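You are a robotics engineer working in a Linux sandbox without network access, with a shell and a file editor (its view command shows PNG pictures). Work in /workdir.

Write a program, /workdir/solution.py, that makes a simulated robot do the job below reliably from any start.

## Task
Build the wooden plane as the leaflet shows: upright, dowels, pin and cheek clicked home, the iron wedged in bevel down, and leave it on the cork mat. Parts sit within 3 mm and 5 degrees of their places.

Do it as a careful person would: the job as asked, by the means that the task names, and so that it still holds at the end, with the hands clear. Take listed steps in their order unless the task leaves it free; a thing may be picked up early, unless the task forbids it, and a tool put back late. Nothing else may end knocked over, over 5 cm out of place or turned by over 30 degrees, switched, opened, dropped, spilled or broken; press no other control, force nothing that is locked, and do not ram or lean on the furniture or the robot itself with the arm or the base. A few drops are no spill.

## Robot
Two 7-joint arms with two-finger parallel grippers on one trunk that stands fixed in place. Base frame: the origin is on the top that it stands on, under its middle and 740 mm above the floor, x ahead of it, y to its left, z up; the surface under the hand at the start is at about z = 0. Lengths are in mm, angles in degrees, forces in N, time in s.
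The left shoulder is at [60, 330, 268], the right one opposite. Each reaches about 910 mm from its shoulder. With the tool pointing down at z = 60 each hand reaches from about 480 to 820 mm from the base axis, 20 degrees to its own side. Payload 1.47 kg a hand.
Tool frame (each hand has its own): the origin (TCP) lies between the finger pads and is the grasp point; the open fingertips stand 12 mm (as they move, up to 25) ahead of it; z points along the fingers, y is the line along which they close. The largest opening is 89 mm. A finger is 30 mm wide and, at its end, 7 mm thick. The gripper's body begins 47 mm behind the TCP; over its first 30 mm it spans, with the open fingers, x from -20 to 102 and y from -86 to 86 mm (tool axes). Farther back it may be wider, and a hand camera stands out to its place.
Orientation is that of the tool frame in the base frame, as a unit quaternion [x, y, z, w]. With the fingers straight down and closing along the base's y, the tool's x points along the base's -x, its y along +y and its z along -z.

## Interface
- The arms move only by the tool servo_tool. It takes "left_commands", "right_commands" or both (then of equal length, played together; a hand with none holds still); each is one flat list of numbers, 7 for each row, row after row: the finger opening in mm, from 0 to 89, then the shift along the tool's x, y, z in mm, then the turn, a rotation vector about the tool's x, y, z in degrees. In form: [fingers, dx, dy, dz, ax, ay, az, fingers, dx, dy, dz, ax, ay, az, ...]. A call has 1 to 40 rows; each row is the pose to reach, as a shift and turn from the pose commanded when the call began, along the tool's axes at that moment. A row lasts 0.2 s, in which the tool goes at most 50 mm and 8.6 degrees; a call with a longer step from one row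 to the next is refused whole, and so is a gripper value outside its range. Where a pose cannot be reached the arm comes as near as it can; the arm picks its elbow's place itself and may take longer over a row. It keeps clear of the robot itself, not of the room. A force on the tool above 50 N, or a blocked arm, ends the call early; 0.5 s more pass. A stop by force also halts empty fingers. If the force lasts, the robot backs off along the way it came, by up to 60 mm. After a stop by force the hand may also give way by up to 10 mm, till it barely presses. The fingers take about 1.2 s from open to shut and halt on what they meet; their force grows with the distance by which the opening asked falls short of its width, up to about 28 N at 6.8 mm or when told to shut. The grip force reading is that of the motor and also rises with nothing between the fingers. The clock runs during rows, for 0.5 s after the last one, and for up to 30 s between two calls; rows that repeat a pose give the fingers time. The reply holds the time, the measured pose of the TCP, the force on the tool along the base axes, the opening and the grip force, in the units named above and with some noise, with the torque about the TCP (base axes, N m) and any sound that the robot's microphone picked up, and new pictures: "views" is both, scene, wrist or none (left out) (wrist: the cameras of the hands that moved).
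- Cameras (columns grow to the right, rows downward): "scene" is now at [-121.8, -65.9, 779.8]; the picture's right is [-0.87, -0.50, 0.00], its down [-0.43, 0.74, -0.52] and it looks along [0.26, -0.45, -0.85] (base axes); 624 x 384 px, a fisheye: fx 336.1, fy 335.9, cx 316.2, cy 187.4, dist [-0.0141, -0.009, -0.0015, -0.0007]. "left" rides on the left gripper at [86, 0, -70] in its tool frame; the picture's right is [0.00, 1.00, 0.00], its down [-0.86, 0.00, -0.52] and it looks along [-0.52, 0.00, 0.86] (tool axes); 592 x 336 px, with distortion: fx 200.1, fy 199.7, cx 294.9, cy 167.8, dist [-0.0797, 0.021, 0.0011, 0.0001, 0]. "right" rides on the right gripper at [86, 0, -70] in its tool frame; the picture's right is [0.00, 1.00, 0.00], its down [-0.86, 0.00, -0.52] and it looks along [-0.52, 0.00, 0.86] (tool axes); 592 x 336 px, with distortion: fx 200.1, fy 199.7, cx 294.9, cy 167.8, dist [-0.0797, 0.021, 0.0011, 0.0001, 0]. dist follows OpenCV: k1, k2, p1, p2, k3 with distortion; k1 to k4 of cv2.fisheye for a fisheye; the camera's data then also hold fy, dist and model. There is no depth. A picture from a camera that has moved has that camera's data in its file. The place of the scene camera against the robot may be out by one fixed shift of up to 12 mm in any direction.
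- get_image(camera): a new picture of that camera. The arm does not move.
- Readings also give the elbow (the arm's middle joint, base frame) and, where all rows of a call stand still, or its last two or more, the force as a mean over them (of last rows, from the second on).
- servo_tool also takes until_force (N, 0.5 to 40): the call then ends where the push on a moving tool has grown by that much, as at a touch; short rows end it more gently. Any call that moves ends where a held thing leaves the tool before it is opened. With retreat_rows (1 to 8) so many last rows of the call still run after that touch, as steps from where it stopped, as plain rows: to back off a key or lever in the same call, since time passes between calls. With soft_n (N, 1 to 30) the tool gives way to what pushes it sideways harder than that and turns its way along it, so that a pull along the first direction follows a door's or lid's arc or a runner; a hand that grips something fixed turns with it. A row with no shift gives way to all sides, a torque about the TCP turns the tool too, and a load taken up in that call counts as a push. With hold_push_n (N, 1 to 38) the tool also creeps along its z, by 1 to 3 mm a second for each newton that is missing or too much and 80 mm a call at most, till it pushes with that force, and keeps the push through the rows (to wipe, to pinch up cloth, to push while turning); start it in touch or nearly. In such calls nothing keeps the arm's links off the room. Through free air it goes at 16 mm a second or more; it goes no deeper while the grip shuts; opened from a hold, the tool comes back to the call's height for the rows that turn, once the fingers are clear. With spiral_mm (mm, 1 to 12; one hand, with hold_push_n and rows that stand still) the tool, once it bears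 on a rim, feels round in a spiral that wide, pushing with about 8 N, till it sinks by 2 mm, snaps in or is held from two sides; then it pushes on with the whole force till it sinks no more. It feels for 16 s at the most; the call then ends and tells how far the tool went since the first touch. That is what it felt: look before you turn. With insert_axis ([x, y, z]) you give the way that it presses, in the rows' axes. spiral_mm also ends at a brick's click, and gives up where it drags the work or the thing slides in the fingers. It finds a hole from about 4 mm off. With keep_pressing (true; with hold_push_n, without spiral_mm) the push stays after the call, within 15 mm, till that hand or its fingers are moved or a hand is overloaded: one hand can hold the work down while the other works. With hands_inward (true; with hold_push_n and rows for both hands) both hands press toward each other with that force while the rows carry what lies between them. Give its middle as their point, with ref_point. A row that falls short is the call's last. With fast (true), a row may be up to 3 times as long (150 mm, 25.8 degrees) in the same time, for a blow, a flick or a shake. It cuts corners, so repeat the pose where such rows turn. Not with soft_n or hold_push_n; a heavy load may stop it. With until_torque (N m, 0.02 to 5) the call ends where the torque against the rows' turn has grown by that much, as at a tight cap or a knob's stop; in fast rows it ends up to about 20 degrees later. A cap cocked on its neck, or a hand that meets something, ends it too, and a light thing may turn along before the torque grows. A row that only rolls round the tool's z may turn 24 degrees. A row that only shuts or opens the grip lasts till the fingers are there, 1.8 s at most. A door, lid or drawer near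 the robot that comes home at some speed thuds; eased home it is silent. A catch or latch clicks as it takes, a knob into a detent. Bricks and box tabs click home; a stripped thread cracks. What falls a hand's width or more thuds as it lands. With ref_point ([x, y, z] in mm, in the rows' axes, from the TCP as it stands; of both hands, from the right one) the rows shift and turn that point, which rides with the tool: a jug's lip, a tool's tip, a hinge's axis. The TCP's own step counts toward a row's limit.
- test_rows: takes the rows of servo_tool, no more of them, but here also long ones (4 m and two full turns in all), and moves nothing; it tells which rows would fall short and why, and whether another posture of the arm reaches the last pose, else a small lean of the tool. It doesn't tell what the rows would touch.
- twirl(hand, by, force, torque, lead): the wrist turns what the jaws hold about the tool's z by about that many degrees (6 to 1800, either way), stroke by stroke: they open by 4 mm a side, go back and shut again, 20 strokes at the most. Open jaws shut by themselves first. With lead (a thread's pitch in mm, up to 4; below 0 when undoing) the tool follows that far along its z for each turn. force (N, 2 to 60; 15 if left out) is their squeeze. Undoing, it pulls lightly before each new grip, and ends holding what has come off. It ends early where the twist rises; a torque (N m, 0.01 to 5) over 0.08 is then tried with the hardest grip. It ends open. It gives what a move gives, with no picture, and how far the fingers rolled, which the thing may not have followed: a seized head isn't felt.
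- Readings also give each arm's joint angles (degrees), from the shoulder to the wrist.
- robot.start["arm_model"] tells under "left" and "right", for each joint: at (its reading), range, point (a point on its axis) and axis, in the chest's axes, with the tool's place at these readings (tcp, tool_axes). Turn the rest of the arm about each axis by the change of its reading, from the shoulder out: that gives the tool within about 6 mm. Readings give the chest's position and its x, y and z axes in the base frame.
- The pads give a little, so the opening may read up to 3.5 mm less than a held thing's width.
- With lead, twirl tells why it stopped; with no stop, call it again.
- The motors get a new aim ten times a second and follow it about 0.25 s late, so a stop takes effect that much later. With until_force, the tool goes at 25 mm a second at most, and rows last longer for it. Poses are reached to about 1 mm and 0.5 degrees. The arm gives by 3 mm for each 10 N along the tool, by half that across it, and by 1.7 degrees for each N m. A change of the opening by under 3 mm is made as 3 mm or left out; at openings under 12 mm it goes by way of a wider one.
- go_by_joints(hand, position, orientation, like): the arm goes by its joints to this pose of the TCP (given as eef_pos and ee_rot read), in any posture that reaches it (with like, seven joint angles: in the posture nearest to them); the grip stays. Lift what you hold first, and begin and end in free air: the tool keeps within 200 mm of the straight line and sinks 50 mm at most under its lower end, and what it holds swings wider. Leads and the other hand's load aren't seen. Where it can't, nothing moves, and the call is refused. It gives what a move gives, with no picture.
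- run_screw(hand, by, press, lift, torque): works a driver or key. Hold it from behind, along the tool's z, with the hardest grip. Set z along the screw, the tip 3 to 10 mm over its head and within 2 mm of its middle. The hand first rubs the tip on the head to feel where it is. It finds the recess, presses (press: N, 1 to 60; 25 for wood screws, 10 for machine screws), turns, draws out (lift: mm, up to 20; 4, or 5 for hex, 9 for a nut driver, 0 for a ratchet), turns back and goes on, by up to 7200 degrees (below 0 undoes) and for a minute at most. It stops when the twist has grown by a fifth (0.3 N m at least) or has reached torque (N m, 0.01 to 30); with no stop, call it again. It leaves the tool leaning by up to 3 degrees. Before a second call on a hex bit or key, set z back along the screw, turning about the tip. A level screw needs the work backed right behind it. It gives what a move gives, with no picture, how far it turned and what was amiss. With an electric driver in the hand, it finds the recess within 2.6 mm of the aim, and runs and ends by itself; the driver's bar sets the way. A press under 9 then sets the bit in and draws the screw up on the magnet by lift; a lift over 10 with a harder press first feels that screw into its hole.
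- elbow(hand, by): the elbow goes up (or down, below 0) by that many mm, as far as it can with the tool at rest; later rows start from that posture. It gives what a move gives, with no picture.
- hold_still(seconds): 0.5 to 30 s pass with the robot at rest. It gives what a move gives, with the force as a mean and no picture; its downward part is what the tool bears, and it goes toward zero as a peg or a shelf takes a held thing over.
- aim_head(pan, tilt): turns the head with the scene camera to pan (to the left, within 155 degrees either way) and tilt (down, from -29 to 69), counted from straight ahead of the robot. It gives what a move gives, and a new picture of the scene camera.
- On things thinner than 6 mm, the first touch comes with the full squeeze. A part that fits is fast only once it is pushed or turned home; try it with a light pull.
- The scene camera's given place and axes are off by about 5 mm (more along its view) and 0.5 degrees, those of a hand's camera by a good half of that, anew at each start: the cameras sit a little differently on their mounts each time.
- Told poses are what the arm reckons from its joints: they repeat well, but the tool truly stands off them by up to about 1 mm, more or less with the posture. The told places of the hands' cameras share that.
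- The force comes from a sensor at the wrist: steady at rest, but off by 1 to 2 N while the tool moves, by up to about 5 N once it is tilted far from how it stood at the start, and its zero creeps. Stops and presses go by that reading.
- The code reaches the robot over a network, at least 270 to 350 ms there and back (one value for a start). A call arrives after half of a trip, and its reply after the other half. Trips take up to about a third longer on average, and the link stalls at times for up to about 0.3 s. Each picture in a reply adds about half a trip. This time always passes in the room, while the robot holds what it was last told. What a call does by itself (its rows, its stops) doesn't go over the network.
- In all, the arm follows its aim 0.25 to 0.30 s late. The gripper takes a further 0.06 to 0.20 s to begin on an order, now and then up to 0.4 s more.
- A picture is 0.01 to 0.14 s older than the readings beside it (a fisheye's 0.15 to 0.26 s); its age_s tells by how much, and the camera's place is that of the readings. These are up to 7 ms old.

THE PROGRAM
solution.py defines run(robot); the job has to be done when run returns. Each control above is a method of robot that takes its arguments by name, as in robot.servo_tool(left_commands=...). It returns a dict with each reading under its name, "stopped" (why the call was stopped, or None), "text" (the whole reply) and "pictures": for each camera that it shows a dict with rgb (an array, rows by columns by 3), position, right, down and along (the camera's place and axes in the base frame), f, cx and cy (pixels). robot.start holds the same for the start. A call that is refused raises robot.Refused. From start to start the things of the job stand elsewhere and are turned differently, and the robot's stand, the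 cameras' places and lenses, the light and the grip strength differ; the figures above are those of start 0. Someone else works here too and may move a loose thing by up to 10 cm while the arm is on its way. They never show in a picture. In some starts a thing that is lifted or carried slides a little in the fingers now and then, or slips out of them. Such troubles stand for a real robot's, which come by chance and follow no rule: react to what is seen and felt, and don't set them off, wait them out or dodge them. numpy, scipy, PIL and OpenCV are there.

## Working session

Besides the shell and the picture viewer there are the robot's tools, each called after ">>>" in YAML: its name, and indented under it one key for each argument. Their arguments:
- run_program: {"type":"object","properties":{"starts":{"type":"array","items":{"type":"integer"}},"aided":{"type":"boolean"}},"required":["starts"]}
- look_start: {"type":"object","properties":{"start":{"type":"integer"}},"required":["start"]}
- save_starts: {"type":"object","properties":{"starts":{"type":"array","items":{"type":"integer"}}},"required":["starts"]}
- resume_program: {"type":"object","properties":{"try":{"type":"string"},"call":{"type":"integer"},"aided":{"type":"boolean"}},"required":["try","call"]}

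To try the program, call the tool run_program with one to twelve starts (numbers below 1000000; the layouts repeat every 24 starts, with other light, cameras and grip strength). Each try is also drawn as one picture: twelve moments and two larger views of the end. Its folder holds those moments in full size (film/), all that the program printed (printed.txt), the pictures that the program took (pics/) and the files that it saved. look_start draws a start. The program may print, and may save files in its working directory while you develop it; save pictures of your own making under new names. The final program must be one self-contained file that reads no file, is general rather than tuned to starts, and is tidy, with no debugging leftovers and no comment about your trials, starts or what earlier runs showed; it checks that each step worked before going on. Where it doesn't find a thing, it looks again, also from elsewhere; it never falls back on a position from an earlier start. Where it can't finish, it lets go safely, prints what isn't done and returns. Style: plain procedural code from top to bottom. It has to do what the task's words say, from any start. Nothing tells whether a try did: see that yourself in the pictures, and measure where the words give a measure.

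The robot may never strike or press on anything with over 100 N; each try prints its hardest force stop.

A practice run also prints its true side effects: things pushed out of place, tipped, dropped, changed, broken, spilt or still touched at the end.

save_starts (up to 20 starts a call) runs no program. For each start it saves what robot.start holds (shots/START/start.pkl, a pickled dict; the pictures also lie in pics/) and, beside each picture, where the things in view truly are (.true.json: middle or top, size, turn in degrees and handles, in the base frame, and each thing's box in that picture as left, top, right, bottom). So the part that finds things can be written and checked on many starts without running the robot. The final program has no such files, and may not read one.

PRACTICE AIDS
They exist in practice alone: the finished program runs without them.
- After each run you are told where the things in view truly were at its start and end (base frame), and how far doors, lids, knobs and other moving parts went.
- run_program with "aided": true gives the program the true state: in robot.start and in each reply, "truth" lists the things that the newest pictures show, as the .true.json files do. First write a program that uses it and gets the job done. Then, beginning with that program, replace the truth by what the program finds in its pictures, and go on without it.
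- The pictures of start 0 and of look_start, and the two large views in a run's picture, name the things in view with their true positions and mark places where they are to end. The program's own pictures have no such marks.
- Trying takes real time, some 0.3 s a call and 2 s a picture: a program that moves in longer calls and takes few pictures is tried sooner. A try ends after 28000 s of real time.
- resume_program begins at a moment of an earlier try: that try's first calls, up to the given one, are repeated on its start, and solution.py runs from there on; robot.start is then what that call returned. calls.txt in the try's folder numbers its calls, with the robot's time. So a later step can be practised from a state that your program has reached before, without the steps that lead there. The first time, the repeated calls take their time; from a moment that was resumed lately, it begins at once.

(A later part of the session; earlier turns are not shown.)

```bash
cd /workdir && cat src/10_base.py src/20_cam.py
```

```text
"""Builds the wooden plane with the right arm and its hand camera.

Lengths are in mm, angles in degrees, forces in N; poses are 4 x 4 matrices.
A wooden part's frame has x toward the toe, y up from the sole and z across the plane,
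from the cherry cheek toward the walnut one, with z = 0 on the face that the part lies on.
The frames of the iron and the wedge lie in the middle of their undersides, with x toward the thin end.
The upright body's frame lies in the middle of its sole, with x toward the toe and z up.
"""
import itertools

import cv2
import numpy as np
from scipy.optimize import least_squares
from scipy.spatial import ConvexHull
from scipy.spatial.transform import Rotation

COLUMN = np.array([60.0, -330.0])
SHOULDER = np.array([60.0, -330.0, 268.0])
WRIST = np.array([0.0, 0.0, -247.0])
WALL_Y = -730.0
LEAFLET_HALF, LEAFLET_DEPTH, LEAFLET_HEIGHT = 210.0, 96.5, 265.0
MAT_TOP, REST_TOP = 4.0, 16.0
HOLES = np.array([[-72, 24], [-26, 16], [54, 14], [76, 30], [6.9, 35]], float)
HEEL_END = [(-67, 52), (-87, 44), (-95, 24), (-95, 0)]
TOE_END = [(95, 0), (95, 30), (89, 45), (73, 52)]
WOOD = {
    "cherry": {"outline": HEEL_END + TOE_END, "thick": 9, "seat": 0, "holes": [0, 1, 2, 3, 4]},
    "heel": {"outline": HEEL_END + [(20, 0), (-32, 52)], "thick": 40, "seat": 9, "holes": [0, 1]},
    "toe": {"outline": TOE_END + [(51, 52), (28, 3), (28, 0)], "thick": 40, "seat": 9, "holes": [2, 3]},
    "walnut": {"outline": HEEL_END + TOE_END, "thick": 9, "seat": 49, "holes": [0, 1, 2, 3, 4]},
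}
# ln(red / green) and ln(green / blue), counted from those of the blue table.
TINTS = {"cherry": (0.63, 0.60), "walnut": (0.50, 0.44), "heel": (0.40, 0.49), "toe": (0.40, 0.49),
         "block": (0.305, 0.465), "dowel": (0.245, 0.36), "pin": (0.40, 0.90), "iron": (0.18, 0.17),
         "leaflet": (0.18, 0.17), "cork": (0.46, 0.66)}

state = {}


class Failure(Exception):
    """A step that could not be done."""


# ---------------------------------------------------------------- geometry

def shift(x, y, z):
    pose = np.eye(4)
    pose[:3, 3] = x, y, z
    return pose


def turn(x=0.0, y=0.0, z=0.0):
    """The turn by this rotation vector."""
    pose = np.eye(4)
    pose[:3, :3] = cv2.Rodrigues(np.radians(np.array([x, y, z], float)))[0]
    return pose


def flat(x, y, z, yaw):
    return shift(x, y, z) @ turn(z=yaw)


def down(yaw=0.0, lean=0.0):
    """Fingers down with the camera looking toward yaw; a positive lean tips them that way."""
    return turn(z=yaw) @ turn(y=180.0 - lean)


def polar(bearing, radius, height, yaw=0.0, lean=0.0):
    """A tool pose counted from the arm's column; at yaw 0 the camera looks toward the column."""
    return flat(*COLUMN, height, bearing) @ shift(radius, 0, 0) @ down(180 + yaw, lean)


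def inverse(pose):
    return np.linalg.inv(pose)


def apply(pose, points):
    return np.asarray(points, float) @ pose[:3, :3].T + pose[:3, 3]


def rotation_vector(pose):
    return Rotation.from_matrix(pose[:3, :3]).as_rotvec(degrees=True)


def yaw_of(pose):
    return float(np.degrees(np.arctan2(pose[1, 0], pose[0, 0])))


def wrap(angle):
    return (angle + 180.0) % 360.0 - 180.0


def apart(first, second):
    """The distance and the angle between two poses."""
    return (float(np.linalg.norm(first[:3, 3] - second[:3, 3])),
            float(np.linalg.norm(rotation_vector(inverse(first) @ second))))


def raised(pose, height):
    return shift(0, 0, height) @ pose


def unit(vector):
    return np.asarray(vector, float) / np.linalg.norm(vector)


def prism(outline, low, high):
    return np.array([(x, y, z) for z in (low, high) for x, y in outline], float)


def rectangle(half_x, half_y):
    return [(-half_x, -half_y), (half_x, -half_y), (half_x, half_y), (-half_x, half_y)]


def ring(radius, count):
    angles = np.linspace(0, 2 * np.pi, count, endpoint=False)
    return radius * np.c_[np.cos(angles), np.sin(angles)]


def tip_ahead(width):
    """How far the fingertips stand ahead of the TCP at this opening."""
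    return float(np.sqrt(55.0 ** 2 - (width / 2 - 9.0) ** 2) - 30.5)


# ---------------------------------------------------------------- the arm's model

def joint_chain(angles):
    """The tool's pose, and a point and the axis of each joint, at these joint angles."""
    model = state["model"]
    carried, points, axes = shift(*state["chest"]), [], []
    for point, axis, reading, angle in zip(model["point"], model["axis"], model["at"], angles):
        point, axis = np.array(point), unit(axis)
        points.append(apply(carried, point))
        axes.append(carried[:3, :3] @ axis)
        carried = carried @ shift(*point) @ turn(*(axis * (angle - reading))) @ shift(*-point)
    tool = shift(*model["tcp"])
    tool[:3, :3] = Rotation.from_matrix(np.array(model["tool_axes"]).T).as_matrix()
    return carried @ tool, np.array(points), np.array(axes)


def solve_joints(pose, swivel):
    """Joint angles for a pose with the third joint at swivel, or None."""
    wrist = apply(pose, WRIST)[:2] - COLUMN
    angles = np.array([np.degrees(np.arctan2(wrist[1], wrist[0])), -20, 0, 145, 0, 55, 0], float)
    tool, _, axes = joint_chain(angles)
    angles[6] = rotation_vector(pose @ inverse(tool)) @ axes[6]
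    for _ in range(80):
        angles[2] += np.clip(swivel - angles[2], -6, 6)
        tool, points, axes = joint_chain(angles)
        error = np.r_[pose[:3, 3] - tool[:3, 3], 200 * np.radians(rotation_vector(pose @ inverse(tool)))]
        if np.linalg.norm(error) < 0.2 and abs(angles[2] - swivel) < 1e-6:
            return np.r_[wrap(angles[:3]), angles[3], wrap(angles[4:])]
        jacobian = np.vstack([np.cross(axes, tool[:3, 3] - points).T, 200 * axes.T])
        jacobian[:, 2] = 0
        step = np.degrees(jacobian.T @ np.linalg.solve(jacobian @ jacobian.T + 25 * np.eye(6), error))
        angles += step * min(1.0, 15 / (np.abs(step).max() + 1e-9))
    return None


def posture_for(poses):
    """The strain of the posture that stays farthest off the joints' ends at these poses, and its first angles."""
    low = np.array([-165, -70, -165, 20, -120, 12, -155])
    high = np.array([165, 70, 165, 174, 120, 150, 155])
    best, least = None, np.inf
    for swivel in (0, 35, -35, 70, -70):
        strain, solutions = 0.04 * abs(swivel), []
        for pose in poses:
            angles = solve_joints(pose, swivel) if strain < least else None
            if angles is None:
                strain = np.inf
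                break
            over = np.maximum(low - angles, 0) + np.maximum(angles - high, 0)
            strain += over @ [1, 0.2, 1, 1, 0.2, 0.2, 0.5] + 0.003 * abs(angles[6]) + 5 * max(angles[3] - 180, 0)
            solutions.append(angles)
        if strain < least:
            best, least = solutions[0], strain
    return least, best


def hand_corners(opening):
    """Points in the tool's frame that span the fingers, the camera and the wrist."""
    finger, knuckle = opening / 2 + 8, opening / 2 + 42
    corners = [(x, y, z) for x in (-18, 18) for y, z in ((finger, tip_ahead(opening)), (knuckle, -47), (knuckle, -77))]
    corners += [(x, 33, z) for x in (-33, 33) for z in (-150, -295)]
    corners += [(102, 25, -47), (105, 25, -100), (47, 0, -295), (-47, 0, -295)]
    return np.array([(x, side * y, z) for x, y, z in corners for side in (-1, 1)])


def room_at(points):
    """How far the nearest of the points stays from the wall, the column and the leaflet."""
    room = np.minimum(points[:, 1] - WALL_Y, np.linalg.norm(points[:, :2] - COLUMN, axis=1) - 45)
    if "leaflet" in state["at"]:
        x, y, z = apply(inverse(state["at"]["leaflet"]), points).T
        room = np.minimum(room, np.max([z * LEAFLET_DEPTH / LEAFLET_HEIGHT - y, np.abs(x) - LEAFLET_HALF,
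                                        z - LEAFLET_HEIGHT], axis=0))
    return float(room.min())


def grip_costs(grips, places, opening):
    """For each grip, a tool pose in a part's frame, how awkward it is with the part at these places."""
    corners = hand_corners(opening)
    return np.array([0.3 * rank + sum(posture_for([place @ grip])[0]
                                      + 2 * max(10 - room_at(apply(place @ grip, corners)), 0) for place in places)
                     for rank, grip in enumerate(grips)])


def between(start, end, step=30.0, step_turn=6.0):
    """Evenly spaced poses on the straight way from start to end."""
    distance, angle = apart(start, end)
    count = int(max(1, np.ceil(distance / step), np.ceil(angle / step_turn)))
    change = inverse(start) @ end
    return [start @ shift(*(change[:3, 3] * k / count)) @ turn(*(rotation_vector(change) * k / count))
            for k in range(1, count + 1)]


def curve(start, end, lift, outward, level):
    """Poses on a curve round the arm's column; its middle is lifted, bowed outward and levelled as told."""
    ends = []
    for pose in (start, end):
        x, y = pose[:2, 3] - COLUMN
        bearing, yaw = np.degrees(np.arctan2(y, x)), np.degrees(np.arctan2(-pose[0, 1], pose[1, 1]))
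        tilt = rotation_vector(inverse(down(yaw)) @ pose)
        ends.append(np.array([bearing, np.hypot(x, y), pose[2, 3], wrap(yaw - bearing - 180), *tilt]))
    poses = []
    for along in np.linspace(0, 1, 25):
        bearing, radius, height, yaw, *tilt = ends[0] + (ends[1] - ends[0]) * along
        bow = min(1.0, 1.3 * np.sin(np.pi * along))
        poses.append(polar(bearing, radius + outward * bow, height + lift * bow, yaw)
                     @ turn(*(np.array(tilt) * (1 - level * bow))))
    return poses


def way(start, end):
    """Rows from one hover to another that keep the hand and its load clear, and the arm from folding up."""
    corners = np.vstack([hand_corners(state["opening"]), state["load"]])

    def trouble(bows):
        cost = 0.1 * bows[0] + 0.1 * abs(bows[1]) + 5 * bows[2]
        for pose in curve(start, end, *bows):
            points = apply(pose, corners)
            cost += 3 * max(15 - room_at(points), 0) + max(state["clear height"] - points[:, 2].min(), 0)
            cost += max(230 - np.linalg.norm(apply(pose, WRIST) - SHOULDER), 0)
        return cost

    poses = [start]
    for pose in curve(start, end, *min(itertools.product((0, 40, 90), (0, -30, 30), (0, 1)), key=trouble)):
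        distance, angle = apart(poses[-1], pose)
        if distance > 15 or angle > 3:
            poses += between(poses[-1], pose, 40, 8)
    return poses[1:] + between(poses[-1], end)


# ---------------------------------------------------------------- moving

def measured(reply, hand="right"):
    pose = shift(*reply[hand + "_eef_pos"])
    pose[:3, :3] = Rotation.from_quat(reply[hand + "_ee_rot"]).as_matrix()
    return pose


def take_in(reply):
    state["tool"] = state["aim"] = measured(reply)
    state["width"], state["force"] = reply["right_width"], np.array(reply["right_wrist_force"])
    state["heard"] += str(reply.get("heard") or "")
    return reply


def rows_for(poses, start, opening):
    rows = []
    for pose in poses:
        change = inverse(start) @ pose
        rows += [opening, *change[:3, 3], *rotation_vector(change)]
    return [float(value) for value in rows]


def follow(poses, rest=1, **options):
    """Plays the poses as rows, repeats the last one rest times, and tells why it stopped early, if it did."""
    poses = list(poses) + [poses[-1]] * rest
    while True:
        start, part, poses = state["aim"], poses[:40], poses[40:]
        rows = rows_for(part, start, state["opening"])
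        stopped = take_in(state["robot"].servo_tool(right_commands=rows, **options))["stopped"] or ""
        if "row's line" in stopped:
            line = [pose for a, b in zip([start] + part, part) for pose in between(a, b, 0.25)]
            state["aim"] = min(line, key=lambda pose: np.linalg.norm(pose[:3, 3] - state["tool"][:3, 3]))
        elif not stopped:
            state["aim"] = part[-1]
        if stopped or not poses:
            return stopped


def glide(poses):
    """Follows poses through free air and tells whether the last one was reached."""
    for _ in range(2):
        stopped = follow(poses)
        distance, angle = apart(poses[-1], state["tool"])
        if not stopped and distance < 2 and angle < 2:
            return True
        state["aim"] = state["tool"]
        if stopped or distance > 15:
            break
        poses = between(state["aim"], poses[-1])
    return False


def move(pose, step=30.0):
    if not glide(between(state["aim"], pose, step)):
        raise Failure("the hand was kept from a pose")


def feel(pose, force, step=3.0):
    """Goes straight toward a pose and tells whether the push grew by force on the way."""
    return bool(follow(between(state["aim"], pose, step, step), rest=2, until_force=force))


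def set_fingers(opening):
    state["opening"] = opening
    follow([state["aim"]], rest=2)


def in_reach(*poses):
    reply = state["robot"].test_rows(right_commands=rows_for(poses, state["aim"], state["opening"]))
    return "fall short" not in reply["text"]


def take_posture(pose, *later):
    """Goes by the joints to a pose, in a posture that suits the later poses too."""
    like = posture_for([pose, *later])[1]
    if like is not None:
        try:
            take_in(state["robot"].go_by_joints(
                hand="right", position=[float(v) for v in pose[:3, 3]],
                orientation=[float(v) for v in Rotation.from_matrix(pose[:3, :3]).as_quat()],
                like=[float(v) for v in like]))
        except state["robot"].Refused:
            pass
    move(pose)


def travel(pose, *later):
    """Goes from one hover to another, and tells whether the later poses are in reach from there."""
    if not glide(way(state["aim"], pose)) or (later and not in_reach(*later)):
        take_posture(pose, *later)
        return not later or in_reach(*later)
    return True


# ---------------------------------------------------------------- the hand camera

def look():
    """A new picture of the hand camera, taken at rest."""
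    told = state["robot"].get_image(camera="right")["pictures"]["right"]
    pose = shift(*told["position"])
    pose[:3, :3] = np.array([told["right"], told["down"], told["along"]], float).T
    return develop({"rgb": np.asarray(told["rgb"], np.float32), "told": pose, "tool": state["tool"],
                    "lens": np.array([told["f"], told["fy"], told["cx"], told["cy"]], float),
                    "dist": np.array(told["dist"], float), "width": state["width"]})


def develop(picture):
    """Adds the tint of each pixel, and a mask of the pixels that the hand itself does not cover."""
    logs = np.log(cv2.GaussianBlur(picture["rgb"], (0, 0), 0.7) + 4)
    tint = np.dstack([logs[..., 0] - logs[..., 1], logs[..., 1] - logs[..., 2]])
    if "blue" not in state:
        bluest = np.median(tint[tint.sum(-1) < np.percentile(tint.sum(-1), 15)], 0)
        state["blue"] = np.median(tint[np.linalg.norm(tint - bluest, axis=-1) < 0.1], 0)
    picture["tint"] = tint - state["blue"]
    picture["clear"] = np.pad(np.ones(np.array(tint.shape[:2]) - 4, np.float32), 2)
    picture["clear"][int(project(picture, apply(picture["tool"], [38, 0, -52]))[1]) - 2:] = 0
    half, tip = picture["width"] / 2, tip_ahead(picture["width"])
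    profiles = [[(half - 1, tip + 1), (half + 8, tip + 1), (half - 1, tip - 45), (half + 16, tip - 45)],
                [(half - 1, tip - 40), (half + 22, tip - 36), (min(half, 20) - 1, -52), (half + 36, -52)]]
    for profile, side in itertools.product(profiles, (-1, 1)):
        picture = masked(picture, [(x, side * y, z) for x in (-17, 18) for y, z in profile])
    return picture


def masked(picture, corners):
    """The picture with a convex solid, given in the tool's frame, taken out of its clear pixels."""
    hull = cv2.convexHull(project(picture, apply(picture["tool"], corners)).astype(np.int32))
    clear = cv2.fillConvexPoly(picture["clear"].copy(), hull, 0)
    return {**picture, "clear": cv2.polylines(clear, [hull], True, 0, 4)}


def camera_pose(picture, mount=None):
    mount = state["mount"] if mount is None else mount
    return picture["told"] @ shift(*mount[:3]) @ turn(*mount[3:])


def project(picture, points, mount=None):
    """The pixels of points in the base frame; those outside the lens' field land far off."""
    local = apply(inverse(camera_pose(picture, mount)), points)
    depth = np.maximum(local[..., 2], 1e-3)
    x, y = np.clip(local[..., 0] / depth, -3, 3), np.clip(local[..., 1] / depth, -3, 3)
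    k1, k2, p1, p2, k3 = picture["dist"]
    r2 = x * x + y * y
    radial = 1 + k1 * r2 + k2 * r2 ** 2 + k3 * r2 ** 3
    fx, fy, cx, cy = picture["lens"]
    return np.stack([fx * (x * radial + 2 * p1 * x * y + p2 * (r2 + 2 * x * x)) + cx,
                     fy * (y * radial + p1 * (r2 + 2 * y * y) + 2 * p2 * x * y) + cy], -1)


def sample(image, pixels):
    """The image's values at pixels of any shape; 0 outside of it."""
    pixels = np.asarray(pixels, np.float32)
    grid = pixels.reshape(-1, pixels.shape[-2], 2)
    values = cv2.remap(image, grid[..., 0], grid[..., 1], cv2.INTER_LINEAR)
    return values.reshape(pixels.shape[:-1] + image.shape[2:])


def plane_grid(pose, half_x, half_y, step):
    """Points of a regular grid in the x-y plane of a pose, with y along the rows."""
    x, y = np.meshgrid(np.arange(-half_x, half_x + 1e-6, step), np.arange(-half_y, half_y + 1e-6, step))
    return apply(pose, np.stack([x, y, np.zeros_like(x)], -1))


def likeness(picture, name):
    """For each pixel, from 0 to 1, how much its tint is that of the named thing."""
    if name == "wedge":
        return np.clip((picture["tint"][..., 0] - 0.85) / 0.15, 0, 1).astype(np.float32)
    if name in ("body", "upright"):
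        return np.max([likeness(picture, part) for part in ("cherry", "heel", "walnut")], axis=0)
    tint = np.array(state["tints"][name], np.float32)
    spread = 0.05 + 0.09 * np.linalg.norm(tint)
    return np.exp(-(np.linalg.norm(picture["tint"] - tint, axis=-1) / spread) ** 4 / 2).astype(np.float32)


def share(picture, name, points):
    """How much of the points is in view, and how much of that has the named thing's tint."""
    pixels = project(picture, points)
    clear = sample(picture["clear"], pixels)
    return float(clear.mean()), float((sample(likeness(picture, name), pixels) * clear).sum() / (clear.sum() + 1e-6))


def inner_points(outline, height, inset=3.0):
    """Points spread over the inside of an outline."""
    outline = np.array(outline, np.float32)
    (x0, y0), (x1, y1) = outline.min(0), outline.max(0)
    return np.array([(x, y, height) for x in np.arange(x0, x1, 3.0) for y in np.arange(y0, y1, 3.0)
                     if cv2.pointPolygonTest(outline, (float(x), float(y)), True) >= inset])
```

```bash
cd /workdir && cat src/30_holes.py src/40_outline.py src/50_find.py
```

```text
# ---------------------------------------------------------------- parts with holes

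def hole_centre(picture, pose, radius):
    """The middle of a dark hole near the origin of pose, in that pose's x-y plane, or None."""
    red = np.ascontiguousarray(picture["rgb"][..., 0])
    pixel = np.linalg.norm(pose[:3, 3] - picture["told"][:3, 3]) / picture["lens"][0]
    rim = radius + 1.2 + 1.2 * pixel
    local = plane_grid(np.eye(4), rim + 2, rim + 2, 0.4)
    distance = np.linalg.norm(local, axis=-1)
    for _ in range(6):
        patch = sample(red, project(picture, apply(pose, local)))
        ring = patch[(distance > rim) & (distance < rim + 2)]
        light, dark = np.median(ring), np.percentile(patch[distance < radius], 15)
        if dark > 0.6 * light - 2:
            return None
        weight = np.clip((0.75 * light + 0.25 * dark - patch) / (0.5 * (light - dark)), 0, 1) * (distance < rim)
        miss = (local * weight[..., None]).sum((0, 1)) / weight.sum()
        pose = pose @ shift(*miss)
    seen = np.sqrt(weight.sum() * 0.16 / np.pi)
    if abs(seen - radius) > 0.9 + 0.3 * pixel or np.percentile(ring, 4) < 0.55 * light or np.linalg.norm(miss) > 0.2:
        return None
    return pose[:3, 3]


def holes_at(picture, height, near, reach):
    """All holes in wood that the picture shows at this height, within reach of near."""
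    grid = plane_grid(shift(near[0], near[1], height), reach, reach, 1.0)
    view = sample(picture["rgb"], project(picture, grid))
    red = cv2.GaussianBlur(view[..., 0], (0, 0), 1.0)
    distance = np.hypot(*np.mgrid[-9:10, -9:10])
    ring = cv2.erode(red, ((distance > 7.4) & (distance < 8.6)).astype(np.uint8))
    darkness = (cv2.GaussianBlur(red, (0, 0), 1.5) + 2) / (ring + 1e-3)
    warm = cv2.blur(view[..., 0], (17, 17)) > 1.15 * cv2.blur(view[..., 2], (17, 17))
    lowest = (darkness == cv2.erode(darkness, np.ones((9, 9), np.uint8))) & (darkness < 0.75) & warm
    holes = []
    for point in grid[lowest]:
        centre = hole_centre(picture, shift(*point), 4.5)
        if centre is not None and all(np.linalg.norm(centre - other) > 4 for other in holes):
            holes.append(centre)
    return np.array(holes).reshape(-1, 3)


def align(model, seen, height):
    """The flat pose that best lays the model's points on the seen ones."""
    model, seen = model[:, 0] + 1j * model[:, 1], seen[:, 0] + 1j * seen[:, 1]
    spin = np.vdot(model - model.mean(), seen - seen.mean())
    origin = seen.mean() - model.mean() * spin / abs(spin)
    return flat(origin.real, origin.imag, height, np.degrees(np.angle(spin)))


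def hole_patterns(holes, pattern, slack):
    """Flat poses that lay the pattern on the holes, each with its (pattern index, hole) pairs."""
    found = {}
    for (i, j), (a, b) in itertools.product(itertools.combinations(range(len(pattern)), 2),
                                            itertools.permutations(range(len(holes)), 2)):
        if abs(np.linalg.norm(pattern[i] - pattern[j]) - np.linalg.norm(holes[a] - holes[b])) > 2 * slack:
            continue
        pose = align(pattern[[i, j]], holes[[a, b]], 0)
        gaps = np.linalg.norm(apply(pose, np.c_[pattern, np.zeros(len(pattern))])[:, None, :2] - holes[:, :2], axis=-1)
        pairs = tuple((k, int(gaps[k].argmin())) for k in range(len(pattern)) if gaps[k].min() < 1.5 * slack)
        if len(pairs) >= 2:
            found[pairs] = align(pattern[[k for k, _ in pairs]], holes[[h for _, h in pairs]], 0)
    return [(pose, [(k, holes[h]) for k, h in pairs]) for pairs, pose in found.items()]


def find_wood(picture, name, near, reach, foot, slack=1.2):
    """A wooden part lying at height foot: its pose and the holes seen of it, or None."""
    part = WOOD[name]
    holes = holes_at(picture, foot + part["thick"], near, reach)
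    face = inner_points(part["outline"], part["thick"])
    best, best_score = None, 0.0
    for pose, pairs in hole_patterns(holes, HOLES[part["holes"]], slack):
        if len(pairs) >= min(3, len(part["holes"])):
            in_view, alike = share(picture, name, apply(raised(pose, foot), face))
            score = alike + 0.05 * len(pairs)
            if in_view > 0.5 and alike > 0.6 and score > best_score:
                best, best_score = (raised(pose, foot), pairs), score
    return best


def fit_mount(sightings, pose):
    """Fits the camera's mount to the cherry cheek's holes as (picture, hole, pixel); gives the miss in pixels."""
    def misses(values):
        part = flat(values[6], values[7], pose[2, 3], values[8])
        gaps = [project(picture, apply(part, [*HOLES[hole], 9]), values[:6]) - pixel
                for picture, hole, pixel in sightings]
        return np.r_[np.concatenate(gaps), 0.2 * values[:6] / [4, 4, 4, 0.4, 0.4, 0.4]]

    fit = least_squares(misses, np.r_[state["mount"], pose[:2, 3], yaw_of(pose)], loss="soft_l1", f_scale=0.4)
    state["mount"] = fit.x[:6]
    return float(np.sqrt(np.mean(fit.fun[:-6] ** 2)))


# ---------------------------------------------------------------- things by their outlines

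def silhouette(picture, corners, pose):
    """Points along the outline that a convex solid shows, and their outward directions in the picture."""
    local = apply(inverse(camera_pose(picture)) @ pose, corners)
    rays = local[:, :2] / np.maximum(local[:, 2:], 1.0)
    hull = corners[cv2.convexHull(rays.astype(np.float32), returnPoints=False)[:, 0]]
    points, ahead = [], []
    for start, end in zip(hull, np.roll(hull, -1, 0)):
        count = int(np.ceil(np.linalg.norm(end - start) / 2.5))
        points += [start + (end - start) * (k + 0.5) / count for k in range(count)]
        ahead += [unit(end - start)] * count
    points = np.array(points)
    along = project(picture, apply(pose, points + ahead)) - project(picture, apply(pose, points))
    along /= np.linalg.norm(along, axis=1, keepdims=True) + 1e-9
    return points, np.c_[along[:, 1], -along[:, 0]]


def hidden(points, eye, corners):
    """Which of the points a convex solid hides from the eye."""
    planes = ConvexHull(corners).equations
    slope = (points - eye) @ planes[:, :3].T + 1e-9
    crossing = -(planes[:, :3] @ eye + planes[:, 3] + 0.3) / slope
    return np.where(slope < 0, crossing, 0).max(1) < np.where(slope > 0, crossing, 1).min(1).clip(max=1)


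def edges_near(picture, alike, pixels, normals, reach):
    """Where along each normal the thing's tint ends, in pixels, whether it clearly does, and whether it is in view."""
    steps = np.arange(-reach - 4, reach + 4.1, 0.5)
    lines = pixels[:, None] + steps[:, None] * normals[:, None]
    tint, colour = sample(alike, lines), sample(picture["rgb"], lines)
    places = np.arange(8, len(steps) - 8)
    fall = tint[:, places[:, None] - [3, 4, 5, 6]].mean(2) - tint[:, places[:, None] + [3, 4, 5, 6]].mean(2)
    best = places[(fall - 0.01 * np.abs(steps[places])).argmax(1)]
    rows, window = np.arange(len(pixels))[:, None], best[:, None] + np.arange(-4, 5)
    slope = np.square(colour[rows, window + 1] - colour[rows, window - 1]).sum(2) ** 2 + 1e-6
    clear = sample(picture["clear"], lines)[rows, window].min(1) > 0.9
    return (slope * steps[window]).sum(1) / slope.sum(1), clear & (fall.max(1) > 0.5), clear


def slid(values):
    return flat(values[0], values[1], 0, values[2])


def fit_outline(picture, solids, pose, moved=slid, count=3):
    """Moves a pose till its solids, as (name, corners), lie on what is seen; also gives the share that fits."""
    alike = {name: likeness(picture, name) for name, _ in solids}
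    for reach in (7, 4, 2, 2):
        found, in_view, eye = [], 0, apply(inverse(pose), picture["told"][:3, 3])
        for name, corners in solids:
            points, normals = silhouette(picture, corners, pose)
            shown = ~np.any([hidden(points, eye, other) for _, other in solids], axis=0)
            pixels = project(picture, apply(pose, points))
            offsets, good, clear = edges_near(picture, alike[name], pixels, normals, reach)
            found.append(np.c_[points, normals, (pixels * normals).sum(1) + offsets][good & shown])
            in_view += np.sum(clear & shown)
        found = np.vstack(found)
        if len(found) < 10:
            return pose, 0.0

        def misses(values):
            pixels = project(picture, apply(pose @ moved(values), found[:, :3]))
            return np.r_[(pixels * found[:, 3:5]).sum(1) - found[:, 5], 0.05 * values]

        fit = least_squares(misses, np.zeros(count), loss="cauchy", f_scale=reach / 4)
        pose = pose @ moved(fit.x)
    return pose, float(np.sum(np.abs(fit.fun[:-count]) < 1) / in_view)


def middle_of(outline):
    return np.r_[(np.min(outline, 0) + np.max(outline, 0)) / 2, 0.0]


def places_for(picture, name, outline, height, near, reach, count=2):
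    """The flat poses, at height 0, in which an outline at that height best covers its tint, as (score, pose)."""
    step, middle = 3.0, middle_of(outline)
    outline = np.c_[outline, np.zeros(len(outline))] - middle
    size = int(np.linalg.norm(outline, axis=1).max() / step) + 4
    grid = plane_grid(shift(near[0], near[1], height), reach + size * step, reach + size * step, step)
    pixels = project(picture, grid)
    view = sample(picture["clear"], pixels) * (2 * sample(likeness(picture, name), pixels) - 1)
    yaws, scores = np.arange(-180, 180, 4.0), []
    for yaw in yaws:
        inside = np.zeros((2 * size + 1, 2 * size + 1), np.uint8)
        corners = apply(turn(z=yaw), outline)[:, :2] / step + size
        cv2.fillConvexPoly(inside, np.round(corners * 16).astype(np.int32), 1, shift=4)
        rim = cv2.dilate(inside, np.ones((7, 7), np.uint8)) - inside
        scores.append(cv2.matchTemplate(view, (inside / inside.sum() - 0.5 * rim / rim.sum()).astype(np.float32),
                                        cv2.TM_CCORR))
    scores, places = np.array(scores), []
    for _ in range(count):
        k, row, column = np.unravel_index(scores.argmax(), scores.shape)
        if scores[k, row, column] > 0.3:
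            places.append((float(scores[k, row, column]),
                           flat(*grid[row + size, column + size, :2], 0, yaws[k]) @ shift(*-middle)))
        scores[np.abs(wrap(yaws - yaws[k])) < 25, max(row - 8, 0):row + 9, max(column - 8, 0):column + 9] = -1
    return places


# ---------------------------------------------------------------- finding things

STAND = shift(0, 29, 0) @ turn(x=90)
BED = shift(20, 0, 0) @ turn(y=45)
BLADES = {
    "iron": np.array([(x, y, z) for y in (-19, 19) for x, z in ((-62, 0), (-62, 4), (62, 4), (55, 0))], float),
    "wedge": np.array([(x, y, z) for y in (-19, 19) for x, z in ((-45, 0), (-45, 19), (45, 2), (45, 0))], float),
}


def wood_solid(name, foot=0.0):
    return name, prism(WOOD[name]["outline"], foot, foot + WOOD[name]["thick"])


def shape_of(name):
    """A thing's solids, and the outline that it shows from above with that outline's height."""
    if name in WOOD:
        return [wood_solid(name)], WOOD[name]["outline"], WOOD[name]["thick"]
    if name == "block":
        return [(name, prism(rectangle(82, 22), 0, 24))], rectangle(82, 22), 24
    if name in BLADES:
        return [(name, BLADES[name])], rectangle(BLADES[name][:, 0].max(), 19), BLADES[name][:, 2].mean() * 2
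    if name == "upright":
        return [(tint, apply(STAND, corners)) for tint, corners in state["built"]], rectangle(95, 29), 40
    top = max(corners[:, 2].max() for tint, corners in state["built"] if tint in WOOD)
    return state["built"], WOOD["cherry"]["outline"], (9 + top) / 2


def foot_of(name, pose):
    """The height that a thing lies at in this place."""
    if name in BLADES:
        return REST_TOP
    middle = apply(inverse(state["at"]["mat"]) @ pose, middle_of(shape_of(name)[1]))
    return MAT_TOP if np.abs(middle[:2]).max() < 125 else 0.0


def laid(name, pose):
    return raised(pose, foot_of(name, pose) - pose[2, 3])


def stamp_darkness(picture, pose):
    """How dark the marks are near the iron's end at -x, where the butt bears the maker's name."""
    patch = sample(picture["rgb"][..., 1].copy(), project(picture, plane_grid(pose @ shift(-51, 0, 4), 8, 13, 0.5)))
    lines = patch.mean(0)
    return float(1 - lines.min() / np.median(lines))


def spot(picture, name, guess):
    """The exact pose of a thing that lies near a guess, or None."""
    solids, outline, top = shape_of(name)
    near = apply(guess, middle_of(outline))
    if name in WOOD:
        found = find_wood(picture, name, near, 130, guess[2, 3])
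        return found and found[0]
    starts = [guess] + [laid(name, pose) for _, pose in places_for(picture, name, outline, guess[2, 3] + top, near, 120)]
    pose, fitting = max((fit_outline(picture, solids, start) for start in starts), key=lambda fit: fit[1])
    log("   spot", name, pose[:3, 3], "%.2f share %.2f" % (yaw_of(pose), fitting))
    if fitting < (0.6 if name in BLADES else 0.35):
        return None
    other_way = pose @ turn(z=180)
    if name == "block" and apart(pose, guess)[1] > 90:
        return other_way
    if name == "iron" and stamp_darkness(picture, other_way) > stamp_darkness(picture, pose):
        return fit_outline(picture, solids, other_way)[0]
    if name == "body" and not state["blocks on"]:
        holes = [pose @ shift(*hole, 9) for hole in HOLES]
        misses = [seen - hole[:3, 3] for hole in holes if (seen := hole_centre(picture, hole, 4.5)) is not None]
        log("   hole misses", np.array(misses)[:, :2].ravel() if misses else None)
        return shift(*np.median(misses, 0)) @ pose if misses else pose
    return pose


def survey(bearings):
    """Takes pictures of the table from points round the arm's column."""
    state["survey"] = []
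    for bearing in bearings:
        travel(polar(bearing, 250 if abs(bearing) > 30 else 210, 240, 0, -10))
        state["survey"].append(look())


def guesses_for(name):
    """The likeliest places of a thing in the survey's pictures."""
    _, outline, top = shape_of(name)
    places, guesses = [], []
    for picture in state["survey"]:
        places += places_for(picture, name, outline, top + (REST_TOP if name in BLADES else 2), picture["tool"][:2, 3], 220)
    for _, pose in sorted(places, key=lambda place: -place[0]):
        middle = apply(pose, [middle_of(outline)])
        is_new = all(np.linalg.norm(middle - apply(other, middle_of(outline))) > 40 for other in guesses)
        if is_new and room_at(middle) > 15 and np.linalg.norm(middle[0, :2] - COLUMN) < 480:
            guesses.append(laid(name, pose))
    return guesses[:3]


def hover_over(pose, grips, target, height):
    """Brings the hand over the easiest grip that the arm reaches, and gives that grip, or None."""
    places = [pose] if target is None else [pose, target]
    costs = grip_costs(grips, places, 68) if len(grips) > 1 else [0.0]
    log("   costs", np.array(costs))
    for rank in np.argsort(costs)[:3]:
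        hover = raised(pose @ grips[rank], height)
        if room_at(apply(hover, hand_corners(state["opening"]))) > 3 and travel(hover, pose @ grips[rank]):
            return grips[rank]
    return None


def locate(name, grips, target=None, height=100.0):
    """Finds a thing and hovers over it; gives its pose and a grip that also suits the target."""
    guesses = [state["at"][name]] if name in state["at"] else guesses_for(name)
    for bearings in ((80, 45, 0, -45, -85), (-100, -65, -25, 25, 65), None):
        for guess in guesses:
            for _ in range(4):
                grip = hover_over(guess, grips, target, height)
                pose = None if grip is None else spot(look(), name, guess)
                if pose is None:
                    break
                log("   found", name, pose[:3, 3], "%.2f" % yaw_of(pose), truth_of(name, pose))
                distance, angle = apart(pose, guess)
                guess = state["at"][name] = laid(name, pose)
                if distance < 12 and angle < 8 and abs(guess[2, 3] - pose[2, 3]) < 0.1:
                    return pose, grip
        if bearings:
            survey(bearings)
            guesses = guesses_for(name)
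    raise Failure(f"the {name} was not found within reach")


def find_surroundings():
    """Finds the leaflet's foot and the mat."""
    board = [(x, y + back, z) for x in (-LEAFLET_HALF, LEAFLET_HALF) for back in (0, 2)
             for y, z in ((0, 0), (LEAFLET_DEPTH, LEAFLET_HEIGHT))]
    for bearing in (0, 20, -20):
        travel(polar(bearing, 205, 270, 0, -15))
        picture = look()
        feet = places_for(picture, "leaflet", rectangle(LEAFLET_HALF, 5), 0, COLUMN + [320, 0], 180, 1)
        mats = places_for(picture, "cork", rectangle(125, 125), MAT_TOP, COLUMN + [105, 0], 120, 1)
        if feet and mats:
            foot, mat = feet[0][1], mats[0][1]
            foot = foot @ turn(z=0 if foot[0, 1] > 0 else 180) @ shift(0, -5, 0)
            state["at"]["leaflet"] = fit_outline(picture, [("leaflet", np.array(board))], foot)[0]
            mat = mat @ turn(z=-90 * round(yaw_of(mat) / 90))
            state["at"]["mat"] = fit_outline(picture, [("cork", prism(rectangle(128, 123), 0, MAT_TOP))], mat)[0]
            return
    raise Failure("the leaflet and the mat were not found")


def calibrate():
    """Finds how the camera sits on its mount, from views of the cherry cheek's holes from five sides."""
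    for _ in range(3):
        sightings, views, cheek = [], 0, None
        for x, y, z, yaw, lean in ((205, 0, 230, 180, 0), (200, -20, 110, -90, 0), (200, 70, 200, -90, 25),
                                   (200, -70, 200, 90, 25), (200, 20, 110, 90, 0)):
            travel(shift(COLUMN[0] + x, COLUMN[1] + y, z) @ down(yaw, lean))
            picture = look()
            found = find_wood(picture, "cherry", state["at"]["mat"][:2, 3], 220, MAT_TOP, 2.5)
            if found:
                cheek, views = found[0], views + 1
                sightings += [(picture, hole, project(picture, point)) for hole, point in found[1]]
        if views >= 3:
            miss = fit_mount(sightings, cheek)
            log("   mount", views, miss, state["mount"])
            if miss < 0.45:
                state["at"]["cherry"] = cheek
                return
            state["mount"] = np.zeros(6)
    raise Failure("the cherry cheek was not seen well enough to check the camera on it")
```

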